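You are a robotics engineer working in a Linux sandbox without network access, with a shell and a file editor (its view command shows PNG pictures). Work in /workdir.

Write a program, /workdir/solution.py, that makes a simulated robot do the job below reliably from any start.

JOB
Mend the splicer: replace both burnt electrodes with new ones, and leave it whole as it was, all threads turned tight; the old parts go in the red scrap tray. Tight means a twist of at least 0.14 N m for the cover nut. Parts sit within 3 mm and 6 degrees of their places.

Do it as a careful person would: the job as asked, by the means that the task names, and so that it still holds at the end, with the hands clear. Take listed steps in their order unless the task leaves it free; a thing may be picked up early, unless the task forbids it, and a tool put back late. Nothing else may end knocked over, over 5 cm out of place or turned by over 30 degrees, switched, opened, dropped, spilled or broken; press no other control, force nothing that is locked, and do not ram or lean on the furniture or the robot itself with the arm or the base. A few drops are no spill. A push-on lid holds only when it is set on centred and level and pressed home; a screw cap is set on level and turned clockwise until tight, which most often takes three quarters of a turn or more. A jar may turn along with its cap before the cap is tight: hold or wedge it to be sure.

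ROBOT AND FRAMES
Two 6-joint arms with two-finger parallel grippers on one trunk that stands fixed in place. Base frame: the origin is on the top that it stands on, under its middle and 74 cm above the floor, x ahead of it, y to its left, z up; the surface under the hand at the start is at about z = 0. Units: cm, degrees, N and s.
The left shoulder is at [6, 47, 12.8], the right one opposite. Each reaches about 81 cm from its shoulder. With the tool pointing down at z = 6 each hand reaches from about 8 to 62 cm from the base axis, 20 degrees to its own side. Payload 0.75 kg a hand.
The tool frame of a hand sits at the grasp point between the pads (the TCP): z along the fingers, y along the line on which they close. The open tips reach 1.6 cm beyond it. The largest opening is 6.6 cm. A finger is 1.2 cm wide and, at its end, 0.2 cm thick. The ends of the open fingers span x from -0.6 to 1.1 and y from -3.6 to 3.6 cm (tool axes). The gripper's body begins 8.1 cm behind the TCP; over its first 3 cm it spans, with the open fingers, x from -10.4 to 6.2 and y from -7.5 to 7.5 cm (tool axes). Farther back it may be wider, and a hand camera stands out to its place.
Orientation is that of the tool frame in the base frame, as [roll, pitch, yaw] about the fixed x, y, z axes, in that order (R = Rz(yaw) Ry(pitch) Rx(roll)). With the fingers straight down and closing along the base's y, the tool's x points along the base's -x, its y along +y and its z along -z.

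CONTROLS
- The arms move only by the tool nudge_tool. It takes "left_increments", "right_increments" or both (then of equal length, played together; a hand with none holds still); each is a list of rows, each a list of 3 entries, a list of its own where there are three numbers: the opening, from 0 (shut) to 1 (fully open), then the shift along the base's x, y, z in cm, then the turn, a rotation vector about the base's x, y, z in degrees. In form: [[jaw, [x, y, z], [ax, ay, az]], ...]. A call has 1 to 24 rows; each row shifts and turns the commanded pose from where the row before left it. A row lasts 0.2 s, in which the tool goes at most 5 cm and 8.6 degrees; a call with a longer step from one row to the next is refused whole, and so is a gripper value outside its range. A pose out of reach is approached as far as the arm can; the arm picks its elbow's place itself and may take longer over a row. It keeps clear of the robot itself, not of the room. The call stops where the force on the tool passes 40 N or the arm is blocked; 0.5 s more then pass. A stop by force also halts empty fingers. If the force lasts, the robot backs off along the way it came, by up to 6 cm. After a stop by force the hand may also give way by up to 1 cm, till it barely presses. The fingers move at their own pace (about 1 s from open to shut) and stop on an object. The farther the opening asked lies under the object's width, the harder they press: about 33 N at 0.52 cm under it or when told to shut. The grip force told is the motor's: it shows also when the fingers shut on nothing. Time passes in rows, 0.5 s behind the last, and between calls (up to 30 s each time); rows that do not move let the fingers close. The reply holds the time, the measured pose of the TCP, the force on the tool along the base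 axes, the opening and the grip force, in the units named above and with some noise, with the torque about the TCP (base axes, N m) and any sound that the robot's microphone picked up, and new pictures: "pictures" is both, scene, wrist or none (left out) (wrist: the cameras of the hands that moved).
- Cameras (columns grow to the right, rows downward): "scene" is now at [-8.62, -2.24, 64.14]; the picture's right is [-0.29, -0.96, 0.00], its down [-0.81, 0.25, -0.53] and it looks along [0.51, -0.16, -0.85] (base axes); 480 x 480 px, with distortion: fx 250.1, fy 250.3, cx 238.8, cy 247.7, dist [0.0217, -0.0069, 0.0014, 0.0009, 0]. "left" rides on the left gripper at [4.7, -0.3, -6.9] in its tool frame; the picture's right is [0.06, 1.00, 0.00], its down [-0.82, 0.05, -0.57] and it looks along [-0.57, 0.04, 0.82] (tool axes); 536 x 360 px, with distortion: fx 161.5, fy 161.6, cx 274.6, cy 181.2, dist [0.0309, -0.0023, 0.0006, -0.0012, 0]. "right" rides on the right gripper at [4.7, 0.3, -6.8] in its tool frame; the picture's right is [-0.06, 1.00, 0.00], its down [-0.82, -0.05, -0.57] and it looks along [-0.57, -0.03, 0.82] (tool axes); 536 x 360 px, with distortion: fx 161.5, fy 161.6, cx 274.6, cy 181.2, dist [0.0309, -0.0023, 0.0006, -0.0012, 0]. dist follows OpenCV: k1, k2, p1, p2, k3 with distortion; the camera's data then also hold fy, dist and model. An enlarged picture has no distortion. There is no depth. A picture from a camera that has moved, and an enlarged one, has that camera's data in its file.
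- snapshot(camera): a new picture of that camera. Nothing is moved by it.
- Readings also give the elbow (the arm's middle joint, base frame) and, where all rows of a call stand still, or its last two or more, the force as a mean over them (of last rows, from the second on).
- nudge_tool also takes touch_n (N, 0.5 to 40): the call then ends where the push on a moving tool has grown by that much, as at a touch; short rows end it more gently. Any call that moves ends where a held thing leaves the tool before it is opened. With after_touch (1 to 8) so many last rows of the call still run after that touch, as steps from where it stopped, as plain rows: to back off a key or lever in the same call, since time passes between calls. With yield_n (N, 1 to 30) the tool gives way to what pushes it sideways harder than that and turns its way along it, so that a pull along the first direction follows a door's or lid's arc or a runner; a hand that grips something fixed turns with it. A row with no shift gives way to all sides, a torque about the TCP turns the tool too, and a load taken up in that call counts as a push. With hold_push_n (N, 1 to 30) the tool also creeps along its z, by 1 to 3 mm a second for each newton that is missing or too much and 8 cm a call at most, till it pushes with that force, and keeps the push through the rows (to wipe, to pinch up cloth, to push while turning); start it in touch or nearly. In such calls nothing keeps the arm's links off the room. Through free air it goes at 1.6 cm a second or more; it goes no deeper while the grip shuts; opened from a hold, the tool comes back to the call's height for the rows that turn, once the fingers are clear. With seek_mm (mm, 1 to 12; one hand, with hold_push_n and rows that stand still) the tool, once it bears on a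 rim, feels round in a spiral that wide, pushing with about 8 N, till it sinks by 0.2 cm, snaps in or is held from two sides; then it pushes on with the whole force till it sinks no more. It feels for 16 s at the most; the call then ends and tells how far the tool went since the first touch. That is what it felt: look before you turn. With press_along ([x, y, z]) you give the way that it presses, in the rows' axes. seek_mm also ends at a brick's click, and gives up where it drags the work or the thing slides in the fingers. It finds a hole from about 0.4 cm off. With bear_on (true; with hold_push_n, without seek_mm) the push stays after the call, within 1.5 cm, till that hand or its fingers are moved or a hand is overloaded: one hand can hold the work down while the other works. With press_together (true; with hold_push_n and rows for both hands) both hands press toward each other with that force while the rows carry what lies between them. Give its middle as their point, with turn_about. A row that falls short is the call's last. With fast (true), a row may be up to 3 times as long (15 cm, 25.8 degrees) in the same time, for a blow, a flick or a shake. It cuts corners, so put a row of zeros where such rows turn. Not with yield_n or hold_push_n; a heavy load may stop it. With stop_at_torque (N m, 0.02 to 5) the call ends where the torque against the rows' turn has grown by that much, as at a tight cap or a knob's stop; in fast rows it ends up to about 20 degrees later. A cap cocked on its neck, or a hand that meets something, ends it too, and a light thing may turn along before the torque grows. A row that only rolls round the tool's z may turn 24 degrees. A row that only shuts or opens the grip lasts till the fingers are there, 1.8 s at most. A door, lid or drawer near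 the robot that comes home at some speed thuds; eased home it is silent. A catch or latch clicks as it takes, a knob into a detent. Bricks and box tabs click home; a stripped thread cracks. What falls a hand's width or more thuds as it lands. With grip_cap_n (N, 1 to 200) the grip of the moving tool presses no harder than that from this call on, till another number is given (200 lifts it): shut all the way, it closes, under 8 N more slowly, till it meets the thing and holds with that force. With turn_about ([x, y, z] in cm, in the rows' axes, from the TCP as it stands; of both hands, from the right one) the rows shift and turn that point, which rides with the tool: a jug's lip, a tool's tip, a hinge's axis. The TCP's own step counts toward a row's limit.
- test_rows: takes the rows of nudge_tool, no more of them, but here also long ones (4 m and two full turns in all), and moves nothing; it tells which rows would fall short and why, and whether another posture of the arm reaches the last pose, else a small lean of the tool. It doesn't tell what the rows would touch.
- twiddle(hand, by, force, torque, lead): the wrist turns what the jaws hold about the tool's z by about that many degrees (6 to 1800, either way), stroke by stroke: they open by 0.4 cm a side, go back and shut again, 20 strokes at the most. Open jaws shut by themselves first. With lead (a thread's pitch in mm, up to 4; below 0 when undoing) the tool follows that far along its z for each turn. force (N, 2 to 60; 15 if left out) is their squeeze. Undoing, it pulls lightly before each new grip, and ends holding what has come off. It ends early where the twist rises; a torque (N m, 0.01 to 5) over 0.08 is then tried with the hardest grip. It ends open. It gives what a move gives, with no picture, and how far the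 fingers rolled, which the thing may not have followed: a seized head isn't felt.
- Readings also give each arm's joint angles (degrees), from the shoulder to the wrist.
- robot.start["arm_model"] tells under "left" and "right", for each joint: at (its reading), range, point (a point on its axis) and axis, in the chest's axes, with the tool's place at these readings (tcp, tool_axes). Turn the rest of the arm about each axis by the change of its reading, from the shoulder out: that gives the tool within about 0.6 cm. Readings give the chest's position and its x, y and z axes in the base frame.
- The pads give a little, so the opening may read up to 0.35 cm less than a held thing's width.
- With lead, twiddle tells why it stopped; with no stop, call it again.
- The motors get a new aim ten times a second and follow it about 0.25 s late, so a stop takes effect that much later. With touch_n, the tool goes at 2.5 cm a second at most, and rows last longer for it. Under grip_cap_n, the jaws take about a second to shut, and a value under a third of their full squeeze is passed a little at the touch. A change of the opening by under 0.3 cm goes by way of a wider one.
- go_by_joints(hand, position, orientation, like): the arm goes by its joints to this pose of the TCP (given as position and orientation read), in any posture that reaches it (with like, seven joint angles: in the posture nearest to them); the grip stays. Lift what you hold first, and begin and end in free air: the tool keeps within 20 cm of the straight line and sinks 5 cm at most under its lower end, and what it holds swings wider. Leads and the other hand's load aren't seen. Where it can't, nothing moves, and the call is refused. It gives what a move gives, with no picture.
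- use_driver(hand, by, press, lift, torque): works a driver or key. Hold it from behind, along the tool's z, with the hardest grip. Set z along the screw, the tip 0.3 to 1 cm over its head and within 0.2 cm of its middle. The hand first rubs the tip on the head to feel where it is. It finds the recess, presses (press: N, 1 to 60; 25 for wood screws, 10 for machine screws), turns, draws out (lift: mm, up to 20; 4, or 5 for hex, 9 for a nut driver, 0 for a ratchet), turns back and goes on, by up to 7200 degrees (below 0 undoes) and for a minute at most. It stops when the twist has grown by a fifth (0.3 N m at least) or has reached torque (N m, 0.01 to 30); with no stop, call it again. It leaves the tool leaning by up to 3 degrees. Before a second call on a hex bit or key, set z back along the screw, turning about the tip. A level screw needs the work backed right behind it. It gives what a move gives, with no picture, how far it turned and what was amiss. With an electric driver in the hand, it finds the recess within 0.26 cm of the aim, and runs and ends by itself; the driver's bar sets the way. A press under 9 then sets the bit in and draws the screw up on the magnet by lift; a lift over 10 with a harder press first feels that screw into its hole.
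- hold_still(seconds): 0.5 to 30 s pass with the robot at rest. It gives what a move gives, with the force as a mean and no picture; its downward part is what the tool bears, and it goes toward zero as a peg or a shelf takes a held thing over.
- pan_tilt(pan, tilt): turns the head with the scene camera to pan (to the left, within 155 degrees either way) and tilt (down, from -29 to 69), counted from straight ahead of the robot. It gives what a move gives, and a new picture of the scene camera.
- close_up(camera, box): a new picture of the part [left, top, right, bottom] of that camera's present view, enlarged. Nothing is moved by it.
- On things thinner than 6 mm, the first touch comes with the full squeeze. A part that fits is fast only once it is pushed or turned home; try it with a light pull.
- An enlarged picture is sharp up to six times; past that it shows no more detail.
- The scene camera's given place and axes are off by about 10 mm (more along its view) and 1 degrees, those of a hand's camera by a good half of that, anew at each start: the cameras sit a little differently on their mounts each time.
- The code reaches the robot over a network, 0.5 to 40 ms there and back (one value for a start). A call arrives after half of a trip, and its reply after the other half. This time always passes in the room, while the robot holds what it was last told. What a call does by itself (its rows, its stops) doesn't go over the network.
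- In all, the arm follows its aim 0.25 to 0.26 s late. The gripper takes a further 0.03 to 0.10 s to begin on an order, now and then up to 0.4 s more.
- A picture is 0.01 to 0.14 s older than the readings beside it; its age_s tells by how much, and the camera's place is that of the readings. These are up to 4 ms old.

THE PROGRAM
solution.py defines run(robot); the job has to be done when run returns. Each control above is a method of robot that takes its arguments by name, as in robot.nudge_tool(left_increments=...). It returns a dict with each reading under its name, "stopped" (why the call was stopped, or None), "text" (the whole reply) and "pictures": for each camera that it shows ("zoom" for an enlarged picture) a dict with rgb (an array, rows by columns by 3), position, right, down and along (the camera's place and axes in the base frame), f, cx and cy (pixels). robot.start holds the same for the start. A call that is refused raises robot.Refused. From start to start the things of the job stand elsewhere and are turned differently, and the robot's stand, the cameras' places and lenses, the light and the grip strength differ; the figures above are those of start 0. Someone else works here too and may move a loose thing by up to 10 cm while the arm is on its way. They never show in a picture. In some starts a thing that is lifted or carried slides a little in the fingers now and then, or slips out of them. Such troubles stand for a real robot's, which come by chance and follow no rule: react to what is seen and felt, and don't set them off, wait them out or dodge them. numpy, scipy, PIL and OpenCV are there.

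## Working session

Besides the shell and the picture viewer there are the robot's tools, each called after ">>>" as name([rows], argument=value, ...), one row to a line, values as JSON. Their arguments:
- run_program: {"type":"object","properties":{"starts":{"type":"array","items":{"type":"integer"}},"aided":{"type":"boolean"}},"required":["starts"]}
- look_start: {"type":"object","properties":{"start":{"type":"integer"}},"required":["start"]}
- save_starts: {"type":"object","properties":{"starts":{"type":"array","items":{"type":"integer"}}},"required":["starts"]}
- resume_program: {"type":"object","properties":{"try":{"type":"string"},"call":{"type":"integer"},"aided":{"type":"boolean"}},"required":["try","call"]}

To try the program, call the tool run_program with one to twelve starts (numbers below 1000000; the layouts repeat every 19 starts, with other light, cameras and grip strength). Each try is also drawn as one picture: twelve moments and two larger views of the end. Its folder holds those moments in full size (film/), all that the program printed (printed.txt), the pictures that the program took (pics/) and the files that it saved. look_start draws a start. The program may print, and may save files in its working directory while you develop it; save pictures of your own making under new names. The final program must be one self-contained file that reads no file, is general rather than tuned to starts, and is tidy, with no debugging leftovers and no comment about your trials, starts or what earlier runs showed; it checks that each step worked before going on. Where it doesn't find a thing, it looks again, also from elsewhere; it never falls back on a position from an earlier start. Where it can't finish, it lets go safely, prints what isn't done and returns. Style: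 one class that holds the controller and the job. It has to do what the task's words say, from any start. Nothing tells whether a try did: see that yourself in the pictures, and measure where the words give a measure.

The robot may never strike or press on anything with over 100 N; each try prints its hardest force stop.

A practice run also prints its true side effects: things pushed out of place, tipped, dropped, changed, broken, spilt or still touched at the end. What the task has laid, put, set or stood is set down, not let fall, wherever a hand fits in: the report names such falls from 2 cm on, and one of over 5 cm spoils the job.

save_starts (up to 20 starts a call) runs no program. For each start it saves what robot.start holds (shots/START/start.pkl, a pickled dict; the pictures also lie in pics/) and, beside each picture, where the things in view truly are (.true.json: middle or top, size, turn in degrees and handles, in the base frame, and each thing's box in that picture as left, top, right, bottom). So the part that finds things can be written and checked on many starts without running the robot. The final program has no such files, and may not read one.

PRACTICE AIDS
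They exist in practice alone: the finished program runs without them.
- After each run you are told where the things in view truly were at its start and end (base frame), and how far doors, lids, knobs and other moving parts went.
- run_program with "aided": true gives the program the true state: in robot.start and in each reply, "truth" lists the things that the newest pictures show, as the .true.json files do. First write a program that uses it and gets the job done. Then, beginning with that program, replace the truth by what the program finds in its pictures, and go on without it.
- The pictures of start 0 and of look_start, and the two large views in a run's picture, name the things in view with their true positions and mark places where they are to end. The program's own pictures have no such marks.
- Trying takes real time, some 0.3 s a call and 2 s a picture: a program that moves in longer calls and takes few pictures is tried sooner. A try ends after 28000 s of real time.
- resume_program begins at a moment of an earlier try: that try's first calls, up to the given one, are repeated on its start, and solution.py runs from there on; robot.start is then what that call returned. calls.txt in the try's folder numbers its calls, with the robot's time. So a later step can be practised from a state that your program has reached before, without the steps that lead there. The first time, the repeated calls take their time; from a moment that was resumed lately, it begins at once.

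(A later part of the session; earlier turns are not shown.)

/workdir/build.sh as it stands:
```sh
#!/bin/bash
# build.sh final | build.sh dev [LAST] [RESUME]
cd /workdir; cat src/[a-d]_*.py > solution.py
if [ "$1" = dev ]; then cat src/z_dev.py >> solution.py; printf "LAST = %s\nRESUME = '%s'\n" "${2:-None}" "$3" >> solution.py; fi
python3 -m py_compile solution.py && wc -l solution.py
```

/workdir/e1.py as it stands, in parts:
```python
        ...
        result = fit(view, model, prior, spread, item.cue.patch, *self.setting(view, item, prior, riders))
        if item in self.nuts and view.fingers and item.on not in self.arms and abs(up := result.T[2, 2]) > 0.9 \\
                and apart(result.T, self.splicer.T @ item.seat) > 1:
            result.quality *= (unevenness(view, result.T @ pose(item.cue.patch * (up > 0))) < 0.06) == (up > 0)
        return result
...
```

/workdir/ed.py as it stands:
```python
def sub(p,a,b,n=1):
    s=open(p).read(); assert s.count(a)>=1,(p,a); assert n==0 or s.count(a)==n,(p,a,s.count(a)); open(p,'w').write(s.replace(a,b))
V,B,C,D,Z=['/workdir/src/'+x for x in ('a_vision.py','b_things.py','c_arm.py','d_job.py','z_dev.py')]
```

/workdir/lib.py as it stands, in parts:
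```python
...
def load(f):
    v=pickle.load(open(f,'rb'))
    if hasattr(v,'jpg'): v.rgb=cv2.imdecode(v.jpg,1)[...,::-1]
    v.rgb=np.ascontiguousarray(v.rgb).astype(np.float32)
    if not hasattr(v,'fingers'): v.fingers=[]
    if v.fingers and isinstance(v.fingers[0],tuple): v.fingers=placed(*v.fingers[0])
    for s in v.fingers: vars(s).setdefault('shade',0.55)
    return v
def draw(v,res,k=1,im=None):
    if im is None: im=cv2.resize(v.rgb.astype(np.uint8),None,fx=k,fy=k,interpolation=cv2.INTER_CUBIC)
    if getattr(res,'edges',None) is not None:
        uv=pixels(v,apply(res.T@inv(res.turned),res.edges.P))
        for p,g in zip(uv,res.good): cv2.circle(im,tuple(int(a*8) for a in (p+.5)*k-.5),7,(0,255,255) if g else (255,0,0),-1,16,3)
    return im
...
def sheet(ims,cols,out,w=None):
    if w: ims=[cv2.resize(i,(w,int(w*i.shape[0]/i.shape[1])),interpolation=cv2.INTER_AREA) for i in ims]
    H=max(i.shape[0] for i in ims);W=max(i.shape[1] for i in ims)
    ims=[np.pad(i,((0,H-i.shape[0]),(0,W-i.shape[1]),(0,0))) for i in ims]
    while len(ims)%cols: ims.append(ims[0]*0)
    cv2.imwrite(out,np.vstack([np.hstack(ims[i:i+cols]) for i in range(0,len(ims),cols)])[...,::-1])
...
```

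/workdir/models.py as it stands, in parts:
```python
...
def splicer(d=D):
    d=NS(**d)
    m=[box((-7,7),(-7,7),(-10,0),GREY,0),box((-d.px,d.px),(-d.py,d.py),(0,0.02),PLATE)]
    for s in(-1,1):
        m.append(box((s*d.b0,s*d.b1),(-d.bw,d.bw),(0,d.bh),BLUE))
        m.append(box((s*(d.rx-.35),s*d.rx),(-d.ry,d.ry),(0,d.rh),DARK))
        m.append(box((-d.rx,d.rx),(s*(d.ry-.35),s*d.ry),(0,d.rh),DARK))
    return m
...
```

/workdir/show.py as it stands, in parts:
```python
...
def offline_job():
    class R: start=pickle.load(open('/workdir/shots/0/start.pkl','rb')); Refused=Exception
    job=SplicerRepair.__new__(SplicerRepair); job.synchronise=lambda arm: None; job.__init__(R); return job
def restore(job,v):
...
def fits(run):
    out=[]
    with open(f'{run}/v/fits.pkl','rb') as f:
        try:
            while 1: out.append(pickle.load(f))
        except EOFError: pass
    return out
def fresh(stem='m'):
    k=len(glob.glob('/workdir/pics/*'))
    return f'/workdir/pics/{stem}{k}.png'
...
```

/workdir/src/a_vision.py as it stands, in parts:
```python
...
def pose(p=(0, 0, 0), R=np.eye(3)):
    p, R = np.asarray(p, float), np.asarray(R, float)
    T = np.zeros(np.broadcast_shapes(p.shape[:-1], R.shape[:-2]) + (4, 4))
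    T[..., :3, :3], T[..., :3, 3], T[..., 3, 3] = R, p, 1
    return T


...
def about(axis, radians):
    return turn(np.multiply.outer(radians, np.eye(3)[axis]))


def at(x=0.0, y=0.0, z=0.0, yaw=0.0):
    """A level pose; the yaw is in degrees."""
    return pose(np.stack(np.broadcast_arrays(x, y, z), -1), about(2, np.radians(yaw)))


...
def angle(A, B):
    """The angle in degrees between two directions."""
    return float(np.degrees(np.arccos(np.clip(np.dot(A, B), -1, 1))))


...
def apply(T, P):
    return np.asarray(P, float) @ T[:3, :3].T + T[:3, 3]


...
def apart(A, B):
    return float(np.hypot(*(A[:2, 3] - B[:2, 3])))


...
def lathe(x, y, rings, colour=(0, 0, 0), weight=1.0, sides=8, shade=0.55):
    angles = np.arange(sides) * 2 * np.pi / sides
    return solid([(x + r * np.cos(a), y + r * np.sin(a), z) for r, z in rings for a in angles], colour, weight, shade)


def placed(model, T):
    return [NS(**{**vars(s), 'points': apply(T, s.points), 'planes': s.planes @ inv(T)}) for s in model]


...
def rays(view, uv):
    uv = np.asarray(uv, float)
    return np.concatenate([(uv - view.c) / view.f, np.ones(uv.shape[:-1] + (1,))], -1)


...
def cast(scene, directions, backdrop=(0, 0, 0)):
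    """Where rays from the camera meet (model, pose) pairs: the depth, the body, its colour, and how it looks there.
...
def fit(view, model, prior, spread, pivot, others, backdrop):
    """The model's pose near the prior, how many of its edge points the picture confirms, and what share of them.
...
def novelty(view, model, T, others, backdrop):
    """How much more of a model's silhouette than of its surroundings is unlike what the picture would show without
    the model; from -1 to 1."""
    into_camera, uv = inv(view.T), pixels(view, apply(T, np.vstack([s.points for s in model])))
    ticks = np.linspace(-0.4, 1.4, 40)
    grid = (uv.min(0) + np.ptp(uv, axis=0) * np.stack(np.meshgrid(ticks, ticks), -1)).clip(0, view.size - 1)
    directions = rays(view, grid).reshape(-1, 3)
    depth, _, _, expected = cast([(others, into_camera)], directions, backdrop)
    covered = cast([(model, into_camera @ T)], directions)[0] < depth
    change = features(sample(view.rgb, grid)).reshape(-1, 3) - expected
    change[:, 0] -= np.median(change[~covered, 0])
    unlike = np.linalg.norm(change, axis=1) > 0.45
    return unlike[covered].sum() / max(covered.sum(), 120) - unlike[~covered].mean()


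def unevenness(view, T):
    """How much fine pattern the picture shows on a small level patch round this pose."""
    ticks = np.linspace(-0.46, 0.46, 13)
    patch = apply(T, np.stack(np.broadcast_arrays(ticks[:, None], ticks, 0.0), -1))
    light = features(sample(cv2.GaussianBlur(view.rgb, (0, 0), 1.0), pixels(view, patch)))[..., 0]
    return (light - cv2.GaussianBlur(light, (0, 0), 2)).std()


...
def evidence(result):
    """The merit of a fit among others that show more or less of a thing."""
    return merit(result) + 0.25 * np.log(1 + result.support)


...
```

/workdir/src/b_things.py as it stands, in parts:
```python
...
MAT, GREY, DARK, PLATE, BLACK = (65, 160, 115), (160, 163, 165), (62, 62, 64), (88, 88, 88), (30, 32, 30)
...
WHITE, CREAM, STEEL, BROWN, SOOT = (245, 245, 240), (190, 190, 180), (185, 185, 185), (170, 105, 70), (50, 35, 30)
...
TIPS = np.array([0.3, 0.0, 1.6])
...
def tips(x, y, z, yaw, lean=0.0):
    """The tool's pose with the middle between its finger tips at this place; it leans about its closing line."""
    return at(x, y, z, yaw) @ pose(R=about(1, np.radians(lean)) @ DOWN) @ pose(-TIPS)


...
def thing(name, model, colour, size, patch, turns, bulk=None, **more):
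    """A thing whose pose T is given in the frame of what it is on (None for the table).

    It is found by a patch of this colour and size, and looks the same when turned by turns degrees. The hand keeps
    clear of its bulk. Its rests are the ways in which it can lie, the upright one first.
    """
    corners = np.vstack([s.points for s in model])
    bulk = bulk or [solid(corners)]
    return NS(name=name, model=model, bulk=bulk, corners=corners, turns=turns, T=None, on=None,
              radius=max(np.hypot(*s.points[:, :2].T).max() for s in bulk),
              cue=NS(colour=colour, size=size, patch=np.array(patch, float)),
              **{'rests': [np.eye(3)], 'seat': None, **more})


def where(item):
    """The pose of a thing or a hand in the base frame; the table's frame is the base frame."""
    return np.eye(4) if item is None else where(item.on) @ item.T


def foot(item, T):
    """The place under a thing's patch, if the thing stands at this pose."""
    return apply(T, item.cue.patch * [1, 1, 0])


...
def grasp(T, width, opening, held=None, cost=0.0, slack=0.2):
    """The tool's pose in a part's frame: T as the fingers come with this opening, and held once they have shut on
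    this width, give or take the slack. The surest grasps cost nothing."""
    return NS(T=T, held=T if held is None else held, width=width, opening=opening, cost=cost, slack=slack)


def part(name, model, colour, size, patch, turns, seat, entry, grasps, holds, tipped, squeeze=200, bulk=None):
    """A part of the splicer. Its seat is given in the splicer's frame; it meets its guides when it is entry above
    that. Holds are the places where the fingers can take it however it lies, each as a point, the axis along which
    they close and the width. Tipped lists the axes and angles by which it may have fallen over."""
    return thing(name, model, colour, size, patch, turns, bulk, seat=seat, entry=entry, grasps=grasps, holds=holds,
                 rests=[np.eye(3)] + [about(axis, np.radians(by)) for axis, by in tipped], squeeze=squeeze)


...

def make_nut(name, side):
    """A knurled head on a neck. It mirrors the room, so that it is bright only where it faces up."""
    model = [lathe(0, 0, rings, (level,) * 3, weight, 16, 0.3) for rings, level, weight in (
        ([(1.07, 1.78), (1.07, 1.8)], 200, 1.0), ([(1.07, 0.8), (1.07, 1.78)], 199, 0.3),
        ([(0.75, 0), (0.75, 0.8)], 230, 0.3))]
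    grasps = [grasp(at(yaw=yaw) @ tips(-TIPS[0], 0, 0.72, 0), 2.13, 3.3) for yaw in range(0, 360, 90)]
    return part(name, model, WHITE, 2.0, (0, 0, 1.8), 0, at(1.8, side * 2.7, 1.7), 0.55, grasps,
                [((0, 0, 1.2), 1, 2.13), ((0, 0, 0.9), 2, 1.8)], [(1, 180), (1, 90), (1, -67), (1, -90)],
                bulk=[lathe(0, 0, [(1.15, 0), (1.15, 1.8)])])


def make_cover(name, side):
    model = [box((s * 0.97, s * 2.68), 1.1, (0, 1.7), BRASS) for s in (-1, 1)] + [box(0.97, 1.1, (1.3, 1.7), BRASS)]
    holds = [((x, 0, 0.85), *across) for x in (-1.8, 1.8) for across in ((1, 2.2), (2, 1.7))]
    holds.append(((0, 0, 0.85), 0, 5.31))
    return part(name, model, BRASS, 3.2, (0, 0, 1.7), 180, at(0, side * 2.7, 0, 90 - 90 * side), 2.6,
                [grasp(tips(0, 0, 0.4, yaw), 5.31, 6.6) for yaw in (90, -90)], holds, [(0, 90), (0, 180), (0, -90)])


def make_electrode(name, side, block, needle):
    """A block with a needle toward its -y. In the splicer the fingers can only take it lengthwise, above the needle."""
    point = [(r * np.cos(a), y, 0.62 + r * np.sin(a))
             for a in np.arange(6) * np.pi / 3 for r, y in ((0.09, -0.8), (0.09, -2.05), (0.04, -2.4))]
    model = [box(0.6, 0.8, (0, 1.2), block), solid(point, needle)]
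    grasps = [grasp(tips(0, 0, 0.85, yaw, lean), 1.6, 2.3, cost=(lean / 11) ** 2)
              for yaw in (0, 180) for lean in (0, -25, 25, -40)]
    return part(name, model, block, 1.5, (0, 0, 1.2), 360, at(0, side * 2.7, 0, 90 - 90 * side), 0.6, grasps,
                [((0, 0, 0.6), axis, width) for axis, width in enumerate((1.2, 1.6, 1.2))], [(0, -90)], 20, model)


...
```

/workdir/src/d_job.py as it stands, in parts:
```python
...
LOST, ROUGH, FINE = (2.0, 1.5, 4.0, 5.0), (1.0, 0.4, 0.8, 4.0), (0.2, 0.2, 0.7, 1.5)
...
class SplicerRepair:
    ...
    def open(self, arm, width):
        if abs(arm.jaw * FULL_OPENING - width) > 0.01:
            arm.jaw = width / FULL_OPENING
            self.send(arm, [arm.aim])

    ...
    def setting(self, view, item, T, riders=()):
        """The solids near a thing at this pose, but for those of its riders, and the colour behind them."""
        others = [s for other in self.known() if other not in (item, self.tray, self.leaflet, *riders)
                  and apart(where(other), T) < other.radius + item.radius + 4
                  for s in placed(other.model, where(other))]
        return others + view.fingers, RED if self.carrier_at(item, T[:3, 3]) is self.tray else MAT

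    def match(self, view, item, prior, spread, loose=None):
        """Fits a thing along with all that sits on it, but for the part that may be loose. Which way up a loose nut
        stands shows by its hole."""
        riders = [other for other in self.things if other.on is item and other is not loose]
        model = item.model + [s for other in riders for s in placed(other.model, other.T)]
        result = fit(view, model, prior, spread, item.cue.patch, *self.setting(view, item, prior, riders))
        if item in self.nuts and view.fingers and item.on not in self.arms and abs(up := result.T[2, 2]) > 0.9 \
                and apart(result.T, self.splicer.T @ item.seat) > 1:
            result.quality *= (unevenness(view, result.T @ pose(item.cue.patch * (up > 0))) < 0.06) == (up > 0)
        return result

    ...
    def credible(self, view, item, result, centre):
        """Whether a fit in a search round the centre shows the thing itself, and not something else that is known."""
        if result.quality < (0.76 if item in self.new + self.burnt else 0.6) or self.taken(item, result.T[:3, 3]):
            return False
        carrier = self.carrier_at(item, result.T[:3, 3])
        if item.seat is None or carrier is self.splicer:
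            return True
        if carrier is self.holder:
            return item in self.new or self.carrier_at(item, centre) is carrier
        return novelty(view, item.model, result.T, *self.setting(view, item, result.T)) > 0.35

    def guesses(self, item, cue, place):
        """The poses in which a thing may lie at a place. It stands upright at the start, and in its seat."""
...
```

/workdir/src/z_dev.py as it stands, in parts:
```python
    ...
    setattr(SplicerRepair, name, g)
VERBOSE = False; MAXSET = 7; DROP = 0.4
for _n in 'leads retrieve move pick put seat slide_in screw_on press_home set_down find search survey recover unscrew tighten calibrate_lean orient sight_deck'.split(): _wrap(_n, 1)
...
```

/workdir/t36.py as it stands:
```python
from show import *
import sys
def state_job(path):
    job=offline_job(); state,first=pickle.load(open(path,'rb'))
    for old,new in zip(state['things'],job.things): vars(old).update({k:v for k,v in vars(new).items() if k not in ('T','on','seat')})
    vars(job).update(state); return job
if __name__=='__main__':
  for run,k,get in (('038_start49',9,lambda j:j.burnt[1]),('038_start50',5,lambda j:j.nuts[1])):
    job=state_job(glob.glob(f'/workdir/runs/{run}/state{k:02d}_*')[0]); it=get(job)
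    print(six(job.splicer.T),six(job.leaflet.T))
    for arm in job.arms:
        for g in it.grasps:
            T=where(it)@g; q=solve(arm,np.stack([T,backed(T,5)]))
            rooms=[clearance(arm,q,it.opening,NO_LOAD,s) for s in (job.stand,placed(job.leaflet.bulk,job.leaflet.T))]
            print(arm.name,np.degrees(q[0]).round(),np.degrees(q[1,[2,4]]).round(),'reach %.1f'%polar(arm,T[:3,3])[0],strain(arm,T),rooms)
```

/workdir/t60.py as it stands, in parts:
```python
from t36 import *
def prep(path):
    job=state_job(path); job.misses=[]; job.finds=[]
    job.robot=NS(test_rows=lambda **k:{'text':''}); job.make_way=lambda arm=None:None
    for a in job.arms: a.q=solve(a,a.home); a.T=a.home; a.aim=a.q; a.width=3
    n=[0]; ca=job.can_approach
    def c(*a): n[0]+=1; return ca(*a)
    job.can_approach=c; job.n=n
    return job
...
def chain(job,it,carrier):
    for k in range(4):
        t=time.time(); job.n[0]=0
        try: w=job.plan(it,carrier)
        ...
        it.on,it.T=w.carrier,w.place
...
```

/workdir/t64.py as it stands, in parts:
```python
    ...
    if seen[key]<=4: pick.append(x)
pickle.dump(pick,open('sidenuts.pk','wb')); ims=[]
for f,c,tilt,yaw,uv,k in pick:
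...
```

View /workdir/pics/m33.png

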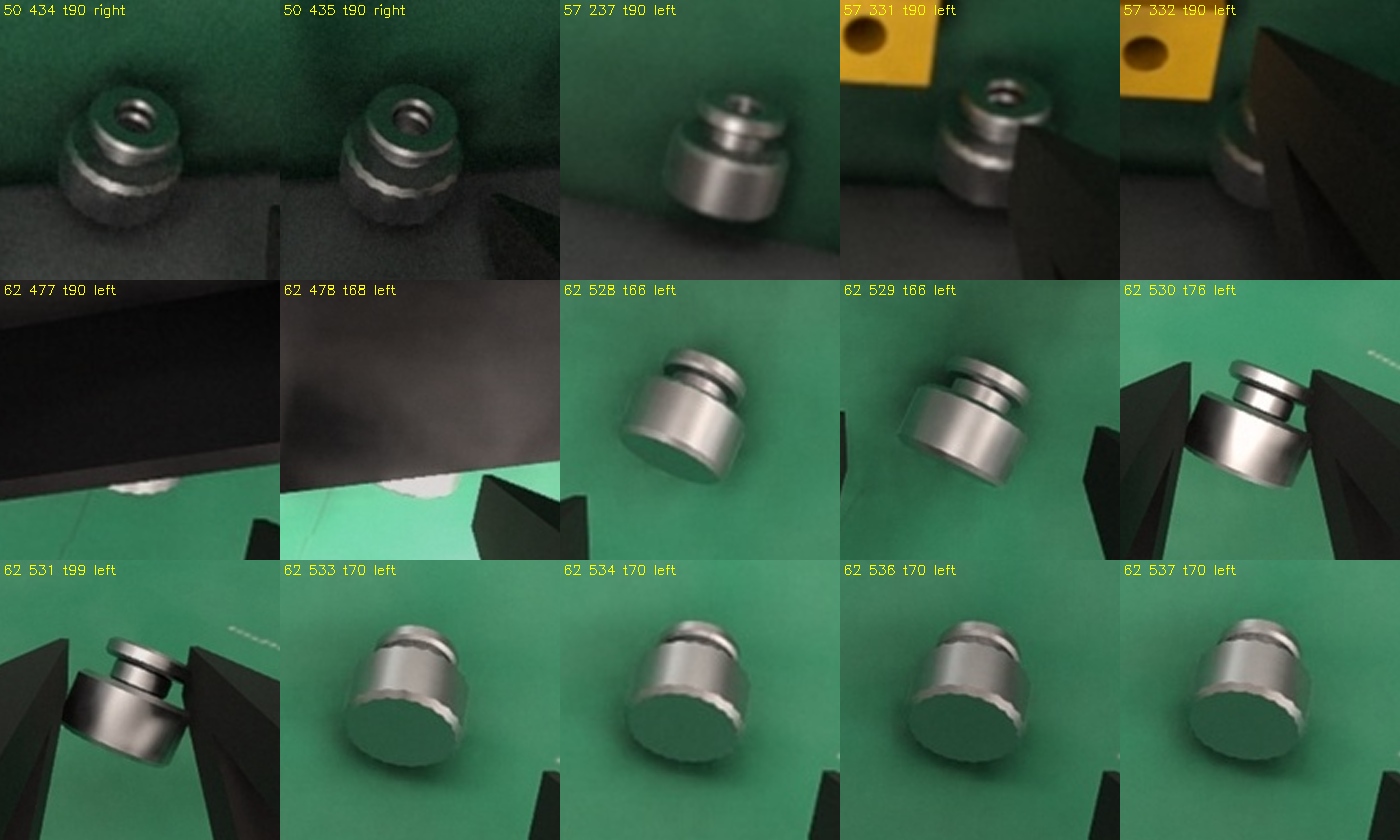

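```bash
cd /workdir && cat > e4.py <<'EOF'
from ed import *
s=open(B).read()
a,b=s.index('def make_nut('),s.index('def make_cover(')
s=s[:a]+'''def make_nut(name, side):
    """A knurled head on a neck. It mirrors the room, so that it is bright only where it faces up; when it lies on its
    side, its flat faces show the mat."""
    def round_parts(*rows):
        return [lathe(0, 0, [(r, low), (r, high)], colour, weight, 16, shade) for r, low, high, colour, weight, shade in rows]

    model = round_parts((1.07, 1.78, 1.8, (200,) * 3, 1.0, 0.3), (1.07, 0.8, 1.78, (199,) * 3, 0.3, 0.3),
                        (0.75, 0, 0.8, (230,) * 3, 0.3, 0.3))
    lying = round_parts((1.07, 0.8, 1.78, STEEL, 1.0, 0.5), (0.45, 0.3, 0.78, STEEL, 0.3, 0.5),
                        (0.75, 0.02, 0.28, STEEL, 1.0, 0.5), (1.02, 0.78, 1.8, MAT, 1.0, 0.6), (0.7, 0, 0.3, MAT, 1.0, 0.6))
    grasps = [grasp(at(yaw=yaw) @ tips(-TIPS[0], 0, 0.72, 0), 2.13, 3.3) for yaw in range(0, 360, 90)]
    nut = part(name, model, WHITE, 2.0, (0, 0, 1.8), 0, at(1.8, side * 2.7, 1.7), 0.55, grasps,
               [((0, 0, 1.2), 1, 2.13), ((0, 0, 0.9), 2, 1.8)], [(1, 180), (1, 90), (1, -67), (1, -90)],
               bulk=[lathe(0, 0, [(1.15, 0), (1.15, 1.8)])])
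    nut.lying = lying
    return nut


'''+s[b:]
open(B,'w').write(s)
sub(D,'''        model = item.model + [s for other in riders for s in placed(other.model, other.T)]
        result = fit(''','''        model = item.lying if item in self.nuts and abs(prior[2, 2]) < 0.7 else item.model
        model = model + [s for other in riders for s in placed(other.model, other.T)]
        result = fit(''')
EOF
python3 e4.py
cat > t65.py <<'EOF'
from show import *
pick=pickle.load(open('sidenuts.pk','rb')); ims=[]; job=offline_job(); rng=np.random.default_rng(1)
for f,c,tilt,yaw,uv,k in pick:
    if f[-7:-4] in ('477','478','530','531','332','536','537','435'): continue
    v=load(f); restore(job,v)
    nut=min(job.nuts,key=lambda n:np.linalg.norm(where(n)[:3,3]-c) if n.on is None else 99); nut.on=None; nut.T=at(*c[:2])
    # where the picture shows it
    d=v.T[:3,:3]@rays(v,uv); p=v.T[:3,3]+d*(c[2]-v.T[2,3])/d[2]; place=np.r_[p[:2]+rng.normal(size=2)*.6,0]
    keep=nut.lying
    for m in (nut.model,keep):
        nut.lying=m
        R=[job.match(v,nut,g,(.97,.3,.8,12.)) for g in job.guesses(nut,nut.cue,place)]
        R.sort(key=evidence,reverse=True); C=[r for r in R if job.credible(v,nut,r,place)]
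        r=(C or R)[0]
        txt='%s q%.2f t%.0f/%d n%.2f %s'%(f[-7:-4],r.quality,angle(r.T[:3,2],(0,0,1)),tilt,novelty(v,nut.model,r.T,*job.setting(v,nut,r.T)),len(C))
        print(txt,[ '%.2f/%.2f/%d'%(x.quality,evidence(x),angle(x.T[:3,2],(0,0,1))) for x in R[:5]])
        h=2.6*k; n=280; K=n/(2*h)
        im=draw(v,r,K); u=(np.array(uv)*K).astype(int); im=np.pad(im,((n,n),(n,n),(0,0)))[u[1]+n//2:u[1]+3*n//2,u[0]+n//2:u[0]+3*n//2].copy()
        cv2.putText(im,txt,(3,14),0,.5,(255,255,0),1); ims.append(im)
o=fresh(); sheet(ims[0::2]+ims[1::2],len(ims)//2,o,220); print(o)
EOF
python3 t65.py
```

```text
434 q0.72 t90/90 n0.23 0 ['0.72/1.64/89', '0.72/1.64/89', '0.76/1.52/67', '0.56/1.40/89', '0.56/1.40/89']
434 q0.70 t90/90 n0.40 2 ['0.67/1.42/66', '0.70/1.41/89', '0.70/1.41/89', '0.59/1.36/67', '0.61/1.36/90']
237 q0.70 t90/90 n0.80 7 ['0.70/1.54/89', '0.70/1.54/89', '0.66/1.47/89', '0.66/1.47/89', '0.72/1.45/89']
237 q0.74 t67/90 n0.81 4 ['0.74/1.58/67', '0.73/1.52/89', '0.73/1.52/89', '0.61/1.36/67', '0.59/1.32/90']
331 q0.72 t90/90 n0.16 0 ['0.72/1.52/90', '0.72/1.52/90', '0.68/1.40/66', '0.60/1.37/67', '0.61/1.35/89']
331 q0.78 t90/90 n0.17 0 ['0.78/1.50/90', '0.78/1.50/90', '0.74/1.40/89', '0.74/1.40/89', '0.61/1.30/67']
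528 q0.67 t67/66 n0.08 0 ['0.67/1.51/67', '0.63/1.42/66', '0.58/1.42/67', '0.58/1.39/67', '0.58/1.38/67']
528 q0.84 t67/66 n0.42 5 ['0.84/1.86/67', '0.82/1.81/67', '0.67/1.60/67', '0.65/1.44/89', '0.65/1.44/89']
529 q0.61 t67/66 n0.39 6 ['0.65/1.46/66', '0.59/1.38/67', '0.61/1.38/66', '0.60/1.33/67', '0.61/1.32/66']
529 q0.82 t67/66 n0.40 10 ['0.82/1.73/67', '0.73/1.59/67', '0.73/1.52/89', '0.73/1.52/89', '0.68/1.46/90']
533 q0.57 t67/70 n0.48 0 ['0.57/1.46/66', '0.54/1.42/67', '0.52/1.16/90', '0.52/1.16/90', '0.49/1.15/90']
533 q0.50 t67/70 n0.50 0 ['0.50/1.37/66', '0.46/1.30/67', '0.39/1.23/67', '0.44/1.19/89', '0.44/1.19/89']
534 q0.70 t67/70 n0.48 2 ['0.70/1.60/67', '0.62/1.50/67', '0.60/1.45/66', '0.55/1.40/89', '0.55/1.40/89']
534 q0.73 t67/70 n0.52 4 ['0.73/1.61/66', '0.66/1.52/66', '0.67/1.45/89', '0.67/1.45/89', '0.60/1.41/89']
/workdir/pics/m34.png
```

View /workdir/pics/m34.png

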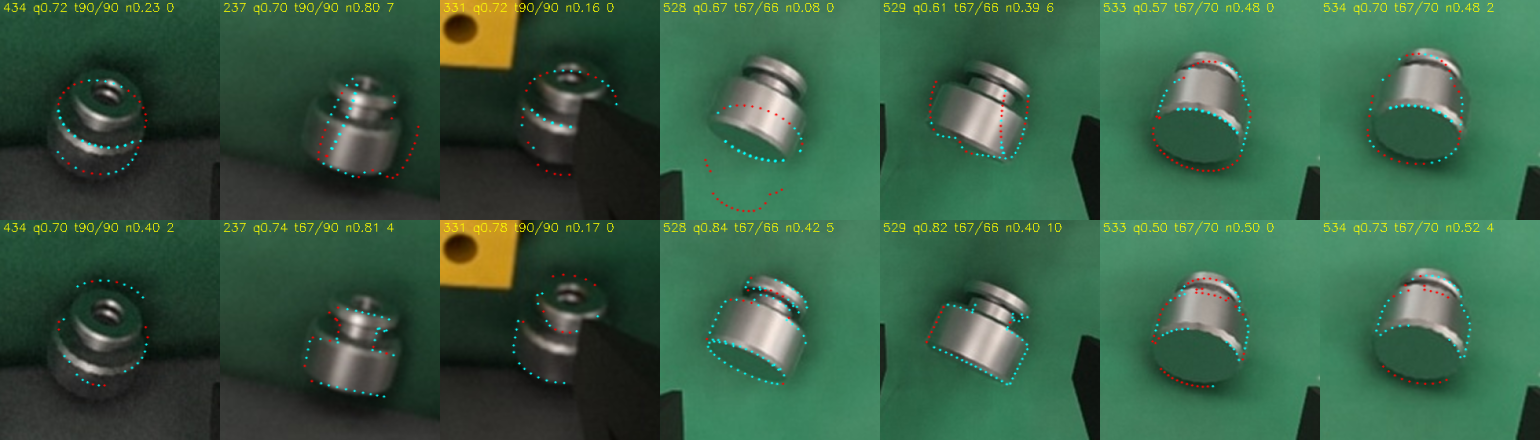

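```bash
cd /workdir && cat > e5.py <<'EOF'
from ed import *
s=open(B).read()
a,b=s.index('def make_nut('),s.index('def make_cover(')
s=s[:a]+'''def make_nut(name, side):
    """A knurled head on a neck. It mirrors the room, so that it is bright only where it faces up; when it lies on its
    side, its flat faces show the mat."""
    model = [lathe(0, 0, [(r, low), (r, high)], (level,) * 3, weight, 16, 0.3) for r, low, high, level, weight in (
        (1.07, 1.78, 1.8, 200, 1.0), (1.07, 0.8, 1.78, 199, 0.3), (0.75, 0, 0.8, 230, 0.3))]
    lying = [lathe(0, 0, [(r, low), (r, high)], colour, 1.0, 16, shade) for r, low, high, colour, shade in (
        (1.07, 0.8, 1.78, STEEL, 0.5), (0.45, 0.3, 0.78, STEEL, 0.5), (0.75, 0.02, 0.28, STEEL, 0.5),
        (1.02, 0.78, 1.8, MAT, 0.9), (0.7, 0, 0.3, MAT, 0.9))]
    grasps = [grasp(at(yaw=yaw) @ tips(-TIPS[0], 0, 0.72, 0), 2.13, 3.3) for yaw in range(0, 360, 90)]
    return part(name, model, WHITE, 2.0, (0, 0, 1.8), 0, at(1.8, side * 2.7, 1.7), 0.55, grasps,
                [((0, 0, 1.2), 1, 2.13), ((0, 0, 0.9), 2, 1.8)], [(1, 180), (1, 90), (1, -67), (1, -90)],
                bulk=[lathe(0, 0, [(1.15, 0), (1.15, 1.8)])], lying=lying)


'''+s[b:]
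open(B,'w').write(s)
sub(B,"""**{'rests': [np.eye(3)], 'seat': None, **more})""","""**{'rests': [np.eye(3)], 'seat': None, 'lying': model, **more})""")
sub(B,"grasps, holds, tipped, squeeze=200, bulk=None):","grasps, holds, tipped, squeeze=200, **more):")
sub(B,'''    return thing(name, model, colour, size, patch, turns, bulk, seat=seat, entry=entry, grasps=grasps, holds=holds,
                 rests=[np.eye(3)] + [about(axis, np.radians(by)) for axis, by in tipped], squeeze=squeeze)''',
'''    return thing(name, model, colour, size, patch, turns, seat=seat, entry=entry, grasps=grasps, holds=holds,
                 rests=[np.eye(3)] + [about(axis, np.radians(by)) for axis, by in tipped], squeeze=squeeze, **more)''')
sub(B,"[(0, -90)], 20, model)","[(0, -90)], 20,\n                bulk=model)")
sub(B,'''def foot(item, T):''','''def looks(item, T):
    """The solids that a picture shows of a thing at this pose."""
    return item.lying if abs(T[2, 2]) < 0.7 else item.model


def foot(item, T):''')
sub(D,'''        model = item.lying if item in self.nuts and abs(prior[2, 2]) < 0.7 else item.model
        model = model + [''','''        model = looks(item, prior) + [''')
sub(D,"return novelty(view, item.model, result.T,","return novelty(view, looks(item, result.T), result.T,")
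sub(V,"""    covered = cast([(model, into_camera @ T)], directions)[0] < depth
""","""    own, _, colours, _ = cast([(model, into_camera @ T)], directions)
    covered = (own < depth) & (colours != backdrop).any(1)
""")
EOF
python3 e5.py; sed -i 's/novelty(v,nut.model,/novelty(v,looks(nut,r.T),/; s/for m in (nut.model,keep)/for m in (keep,keep)/' t65.py; sed -i 's/^        nut.lying=m/        place=np.r_[p[:2]+rng.normal(size=2)*.8,0]/' t65.py; python3 t65.py
```

```text
434 q0.68 t90/90 n0.28 0 ['0.68/1.47/90', '0.68/1.47/90', '0.56/1.41/66', '0.58/1.39/67', '0.43/1.28/89']
434 q0.83 t67/90 n0.19 0 ['0.83/1.53/66', '0.68/1.47/89', '0.68/1.47/89', '0.77/1.43/89', '0.77/1.43/89']
237 q0.69 t90/90 n0.76 5 ['0.69/1.58/89', '0.69/1.58/89', '0.71/1.55/67', '0.60/1.42/89', '0.60/1.42/89']
237 q0.69 t90/90 n0.76 8 ['0.69/1.59/89', '0.69/1.59/89', '0.69/1.54/67', '0.60/1.43/90', '0.60/1.43/90']
331 q0.50 t90/90 n0.22 0 ['0.50/1.25/90', '0.50/1.25/90', '0.60/1.24/67', '0.46/1.19/67', '0.49/1.18/89']
331 q0.77 t90/90 n0.04 0 ['0.77/1.53/90', '0.77/1.53/90', '0.73/1.44/67', '0.80/1.44/89', '0.80/1.44/89']
528 q0.82 t67/66 n0.58 3 ['0.82/1.83/67', '0.79/1.78/67', '0.62/1.53/67', '0.47/1.33/67', '0.48/1.30/89']
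528 q0.77 t67/66 n0.57 3 ['0.77/1.75/67', '0.78/1.75/67', '0.60/1.50/67', '0.52/1.28/90', '0.52/1.28/90']
529 q0.79 t67/66 n0.47 6 ['0.79/1.71/67', '0.68/1.55/67', '0.63/1.50/89', '0.63/1.50/89', '0.61/1.47/89']
529 q0.77 t67/66 n0.46 6 ['0.77/1.69/67', '0.65/1.52/66', '0.63/1.50/89', '0.63/1.50/89', '0.61/1.46/89']
533 q0.59 t67/70 n0.73 0 ['0.59/1.40/67', '0.53/1.38/66', '0.42/1.22/90', '0.42/1.22/90', '0.40/1.20/90']
533 q0.55 t67/70 n0.80 0 ['0.55/1.42/66', '0.53/1.40/67', '0.48/1.30/90', '0.48/1.30/90', '0.46/1.29/90']
534 q0.76 t67/70 n0.79 2 ['0.76/1.64/66', '0.72/1.57/66', '0.42/1.26/67', '0.41/1.26/67', '0.39/1.18/89']
534 q0.78 t67/70 n0.79 2 ['0.78/1.66/66', '0.70/1.57/67', '0.49/1.35/89', '0.49/1.35/89', '0.46/1.33/67']
/workdir/pics/m35.png
```

```bash
cd /workdir && cat > t66.py <<'EOF'
from show import *
rows=[]
for run in sorted(glob.glob('runs/04[0-3]_start*')):
    try: F=fits(run)
    except Exception: continue
    done=set()
    for n,name,prior,spread,loose,T,q in F:
        if 'nut' not in name or q<.5 or spread[3] in (12,6) or T[2,2]<.95 or (n,name) in done: continue
        d=pickle.load(open(f'{run}/v/{n:03d}.pkl','rb'))
        if not d.arm or not d.truth or d.state.get(name,('x',))[0] is not None: continue
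        c=apply(T,(0,0,.9)); ts=[t for t in d.truth if t['name']=='cover nut' and 'centre' in t and np.linalg.norm(t['centre']-c)<2.6]
        if not ts: continue
        t=min(ts,key=lambda t:np.linalg.norm(t['centre']-c)); done.add((n,name))
        v=load(f'{run}/v/{n:03d}.pkl')
        rows.append((t['tilt']>90,unevenness(v,T@pose((0,0,1.8))),run[5:],n,round(q,2),spread))
for up in (False,True):
    r=sorted([x for x in rows if x[0]==up],key=lambda x:x[1]*(1 if up else -1))
    print(up,len(r),np.percentile([x[1] for x in r],[0,5,50,95,100]).round(3).tolist(),r[:5])
EOF
python3 t66.py
```

```text
False 129 [0.001, 0.001, 0.006, 0.026, 0.072] [(False, np.float32(0.07189577), '042_start40', 156, np.float64(0.74), (0.2, 0.2, 0.7, 1.5)), (False, np.float32(0.066310644), '042_start51', 146, np.float64(0.9), (0.2, 0.2, 0.7, 1.5)), (False, np.float32(0.049399827), '042_start49', 95, np.float64(0.68), (0.2, 0.2, 0.7, 1.5)), (False, np.float32(0.042114988), '043_start62', 1293, np.float64(0.63), (0.2, 0.2, 0.7, 1.5)), (False, np.float32(0.033228155), '042_start51', 135, np.float64(0.91), (0.2, 0.2, 0.7, 1.5))]
True 42 [0.093, 0.145, 0.172, 0.254, 0.267] [(True, np.float32(0.09309296), '043_start50', 439, np.float64(0.87), (1.0, 0.4, 0.8, 4.0)), (True, np.float32(0.13721131), '043_start58', 1086, np.float64(0.87), (0.2, 0.2, 0.7, 1.5)), (True, np.float32(0.14477766), '043_start58', 1141, np.float64(0.78), (0.2, 0.2, 0.7, 1.5)), (True, np.float32(0.14481245), '043_start50', 1049, np.float64(0.91), (1.0, 0.4, 0.8, 4.0)), (True, np.float32(0.14624119), '043_start58', 594, np.float64(0.89), (1.0, 0.4, 0.8, 4.0))]
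```

```bash
cd /workdir && python3 - <<'EOF'
from ed import *
sub(D,'''        """Fits a thing along with all that sits on it, but for the part that may be loose. Which way up a loose nut
        stands shows by its hole."""''','''        """Fits a thing along with all that sits on it, but for the part that may be loose. Which way up a loose nut
        stands shows by its hole, as long as the fingers are not close by."""''')
sub(D,'''        if item in self.nuts and view.fingers and item.on not in self.arms and abs(up := result.T[2, 2]) > 0.9 \\
                and apart(result.T, self.splicer.T @ item.seat) > 1:
            result.quality *= (unevenness(view, result.T @ pose(item.cue.patch * (up > 0))) < 0.06) == (up > 0)''',
'''        if item in self.nuts and view.fingers and spread is not FINE and item.on not in self.arms \\
                and abs(up := result.T[2, 2]) > 0.9 and apart(result.T, self.splicer.T @ item.seat) > 1:
            result.quality *= (unevenness(view, result.T @ pose(item.cue.patch * (up > 0))) < 0.07) == (up > 0)''')
sub(Z,"DROP = 0.4","DROP = 0")
EOF
sed -i 's/or spread\[3\] in (12,6) or/or spread[3] in (12,6,1.5) or/' t66.py; python3 t66.py; ./build.sh dev; awk 'length>120{print FILENAME": "FNR": "length}' src/[a-d]_*.py; python3 t60.py
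```

```text
False 86 [0.001, 0.001, 0.004, 0.008, 0.012] [(False, np.float32(0.012364068), '042_start51', 134, np.float64(0.98), (1.0, 0.4, 0.8, 4.0)), (False, np.float32(0.012166267), '041_start51', 57, 0.97, (1.0, 0.4, 0.8, 4.0)), (False, np.float32(0.011440069), '042_start51', 58, np.float64(0.94), (1.0, 0.4, 0.8, 4.0)), (False, np.float32(0.010567003), '043_start58', 548, np.float64(0.92), (1.0, 0.4, 0.8, 4.0)), (False, np.float32(0.007965374), '042_start49', 53, np.float64(0.92), (1.0, 0.4, 0.8, 4.0))]
True 28 [0.093, 0.145, 0.17, 0.246, 0.248] [(True, np.float32(0.09309296), '043_start50', 439, np.float64(0.87), (1.0, 0.4, 0.8, 4.0)), (True, np.float32(0.14481245), '043_start50', 1049, np.float64(0.91), (1.0, 0.4, 0.8, 4.0)), (True, np.float32(0.14624119), '043_start58', 594, np.float64(0.89), (1.0, 0.4, 0.8, 4.0)), (True, np.float32(0.15296367), '043_start58', 1181, np.float64(0.88), (1.0, 0.4, 0.8, 4.0)), (True, np.float32(0.15300372), '043_start58', 627, np.float64(0.85), (1.0, 0.4, 0.8, 4.0))]
1996 solution.py
   first burnt electrode right 49.1 grasp [  0.    0.    0.8   0.  -25.    0. ] w1.6 to None [ 3. 14.  0.  0.  0. 90.] [13] 3s
   first burnt electrode left 3.1 grasp [ 0.  -0.   0.3  0.   0.  90. ] w1.2 to scrap tray [ -2.  -1.   0.   0.   0. -60.] [2] 2s
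   second burnt electrode right 52.1 grasp [  0.    0.    0.8  39.   -0.  175.7] w1.6 to None [  3.  14.   0.  -0.  -0. -90.] [13] 2s
   second burnt electrode left 4.5 grasp [  0.    0.    0.3  -0.   -0.  -90. ] w1.2 to scrap tray [  2.   1.   0.   0.   0. 120.] [2] 2s
   first new electrode left 64.4 grasp [ 0.  -0.   0.3 -0.   0.  90. ] w1.2 to None [ 3. 14.  0.  0.  0. 90.] [11] 5s
   first new electrode right 37.5 grasp [  0.    0.    0.8   0.  -25.    0. ] w1.6 to splicer [0. 3. 0. 0. 0. 0.] [8] 4s
   second new electrode left 57.8 grasp [ 0.  -0.   0.3 -0.   0.  90. ] w1.2 to None [  3.  14.   0.  -0.  -0. -90.] [10] 2s
   second new electrode right 40.3 grasp [  0.    0.    0.8  39.   -0.  175.7] w1.6 to splicer [  0.  -3.   0.   0.   0. 180.] [7] 2s
```

```bash
cd /workdir && sed -i 's/(up > 0))) < 0.07) == (up > 0)/(up > 0))) < 0.05) == (up > 0)/' src/d_job.py && ./build.sh dev && grep -n "^VERBOSE" solution.py
```

```text
1996 solution.py
1901:VERBOSE = False; MAXSET = 7; DROP = 0
```

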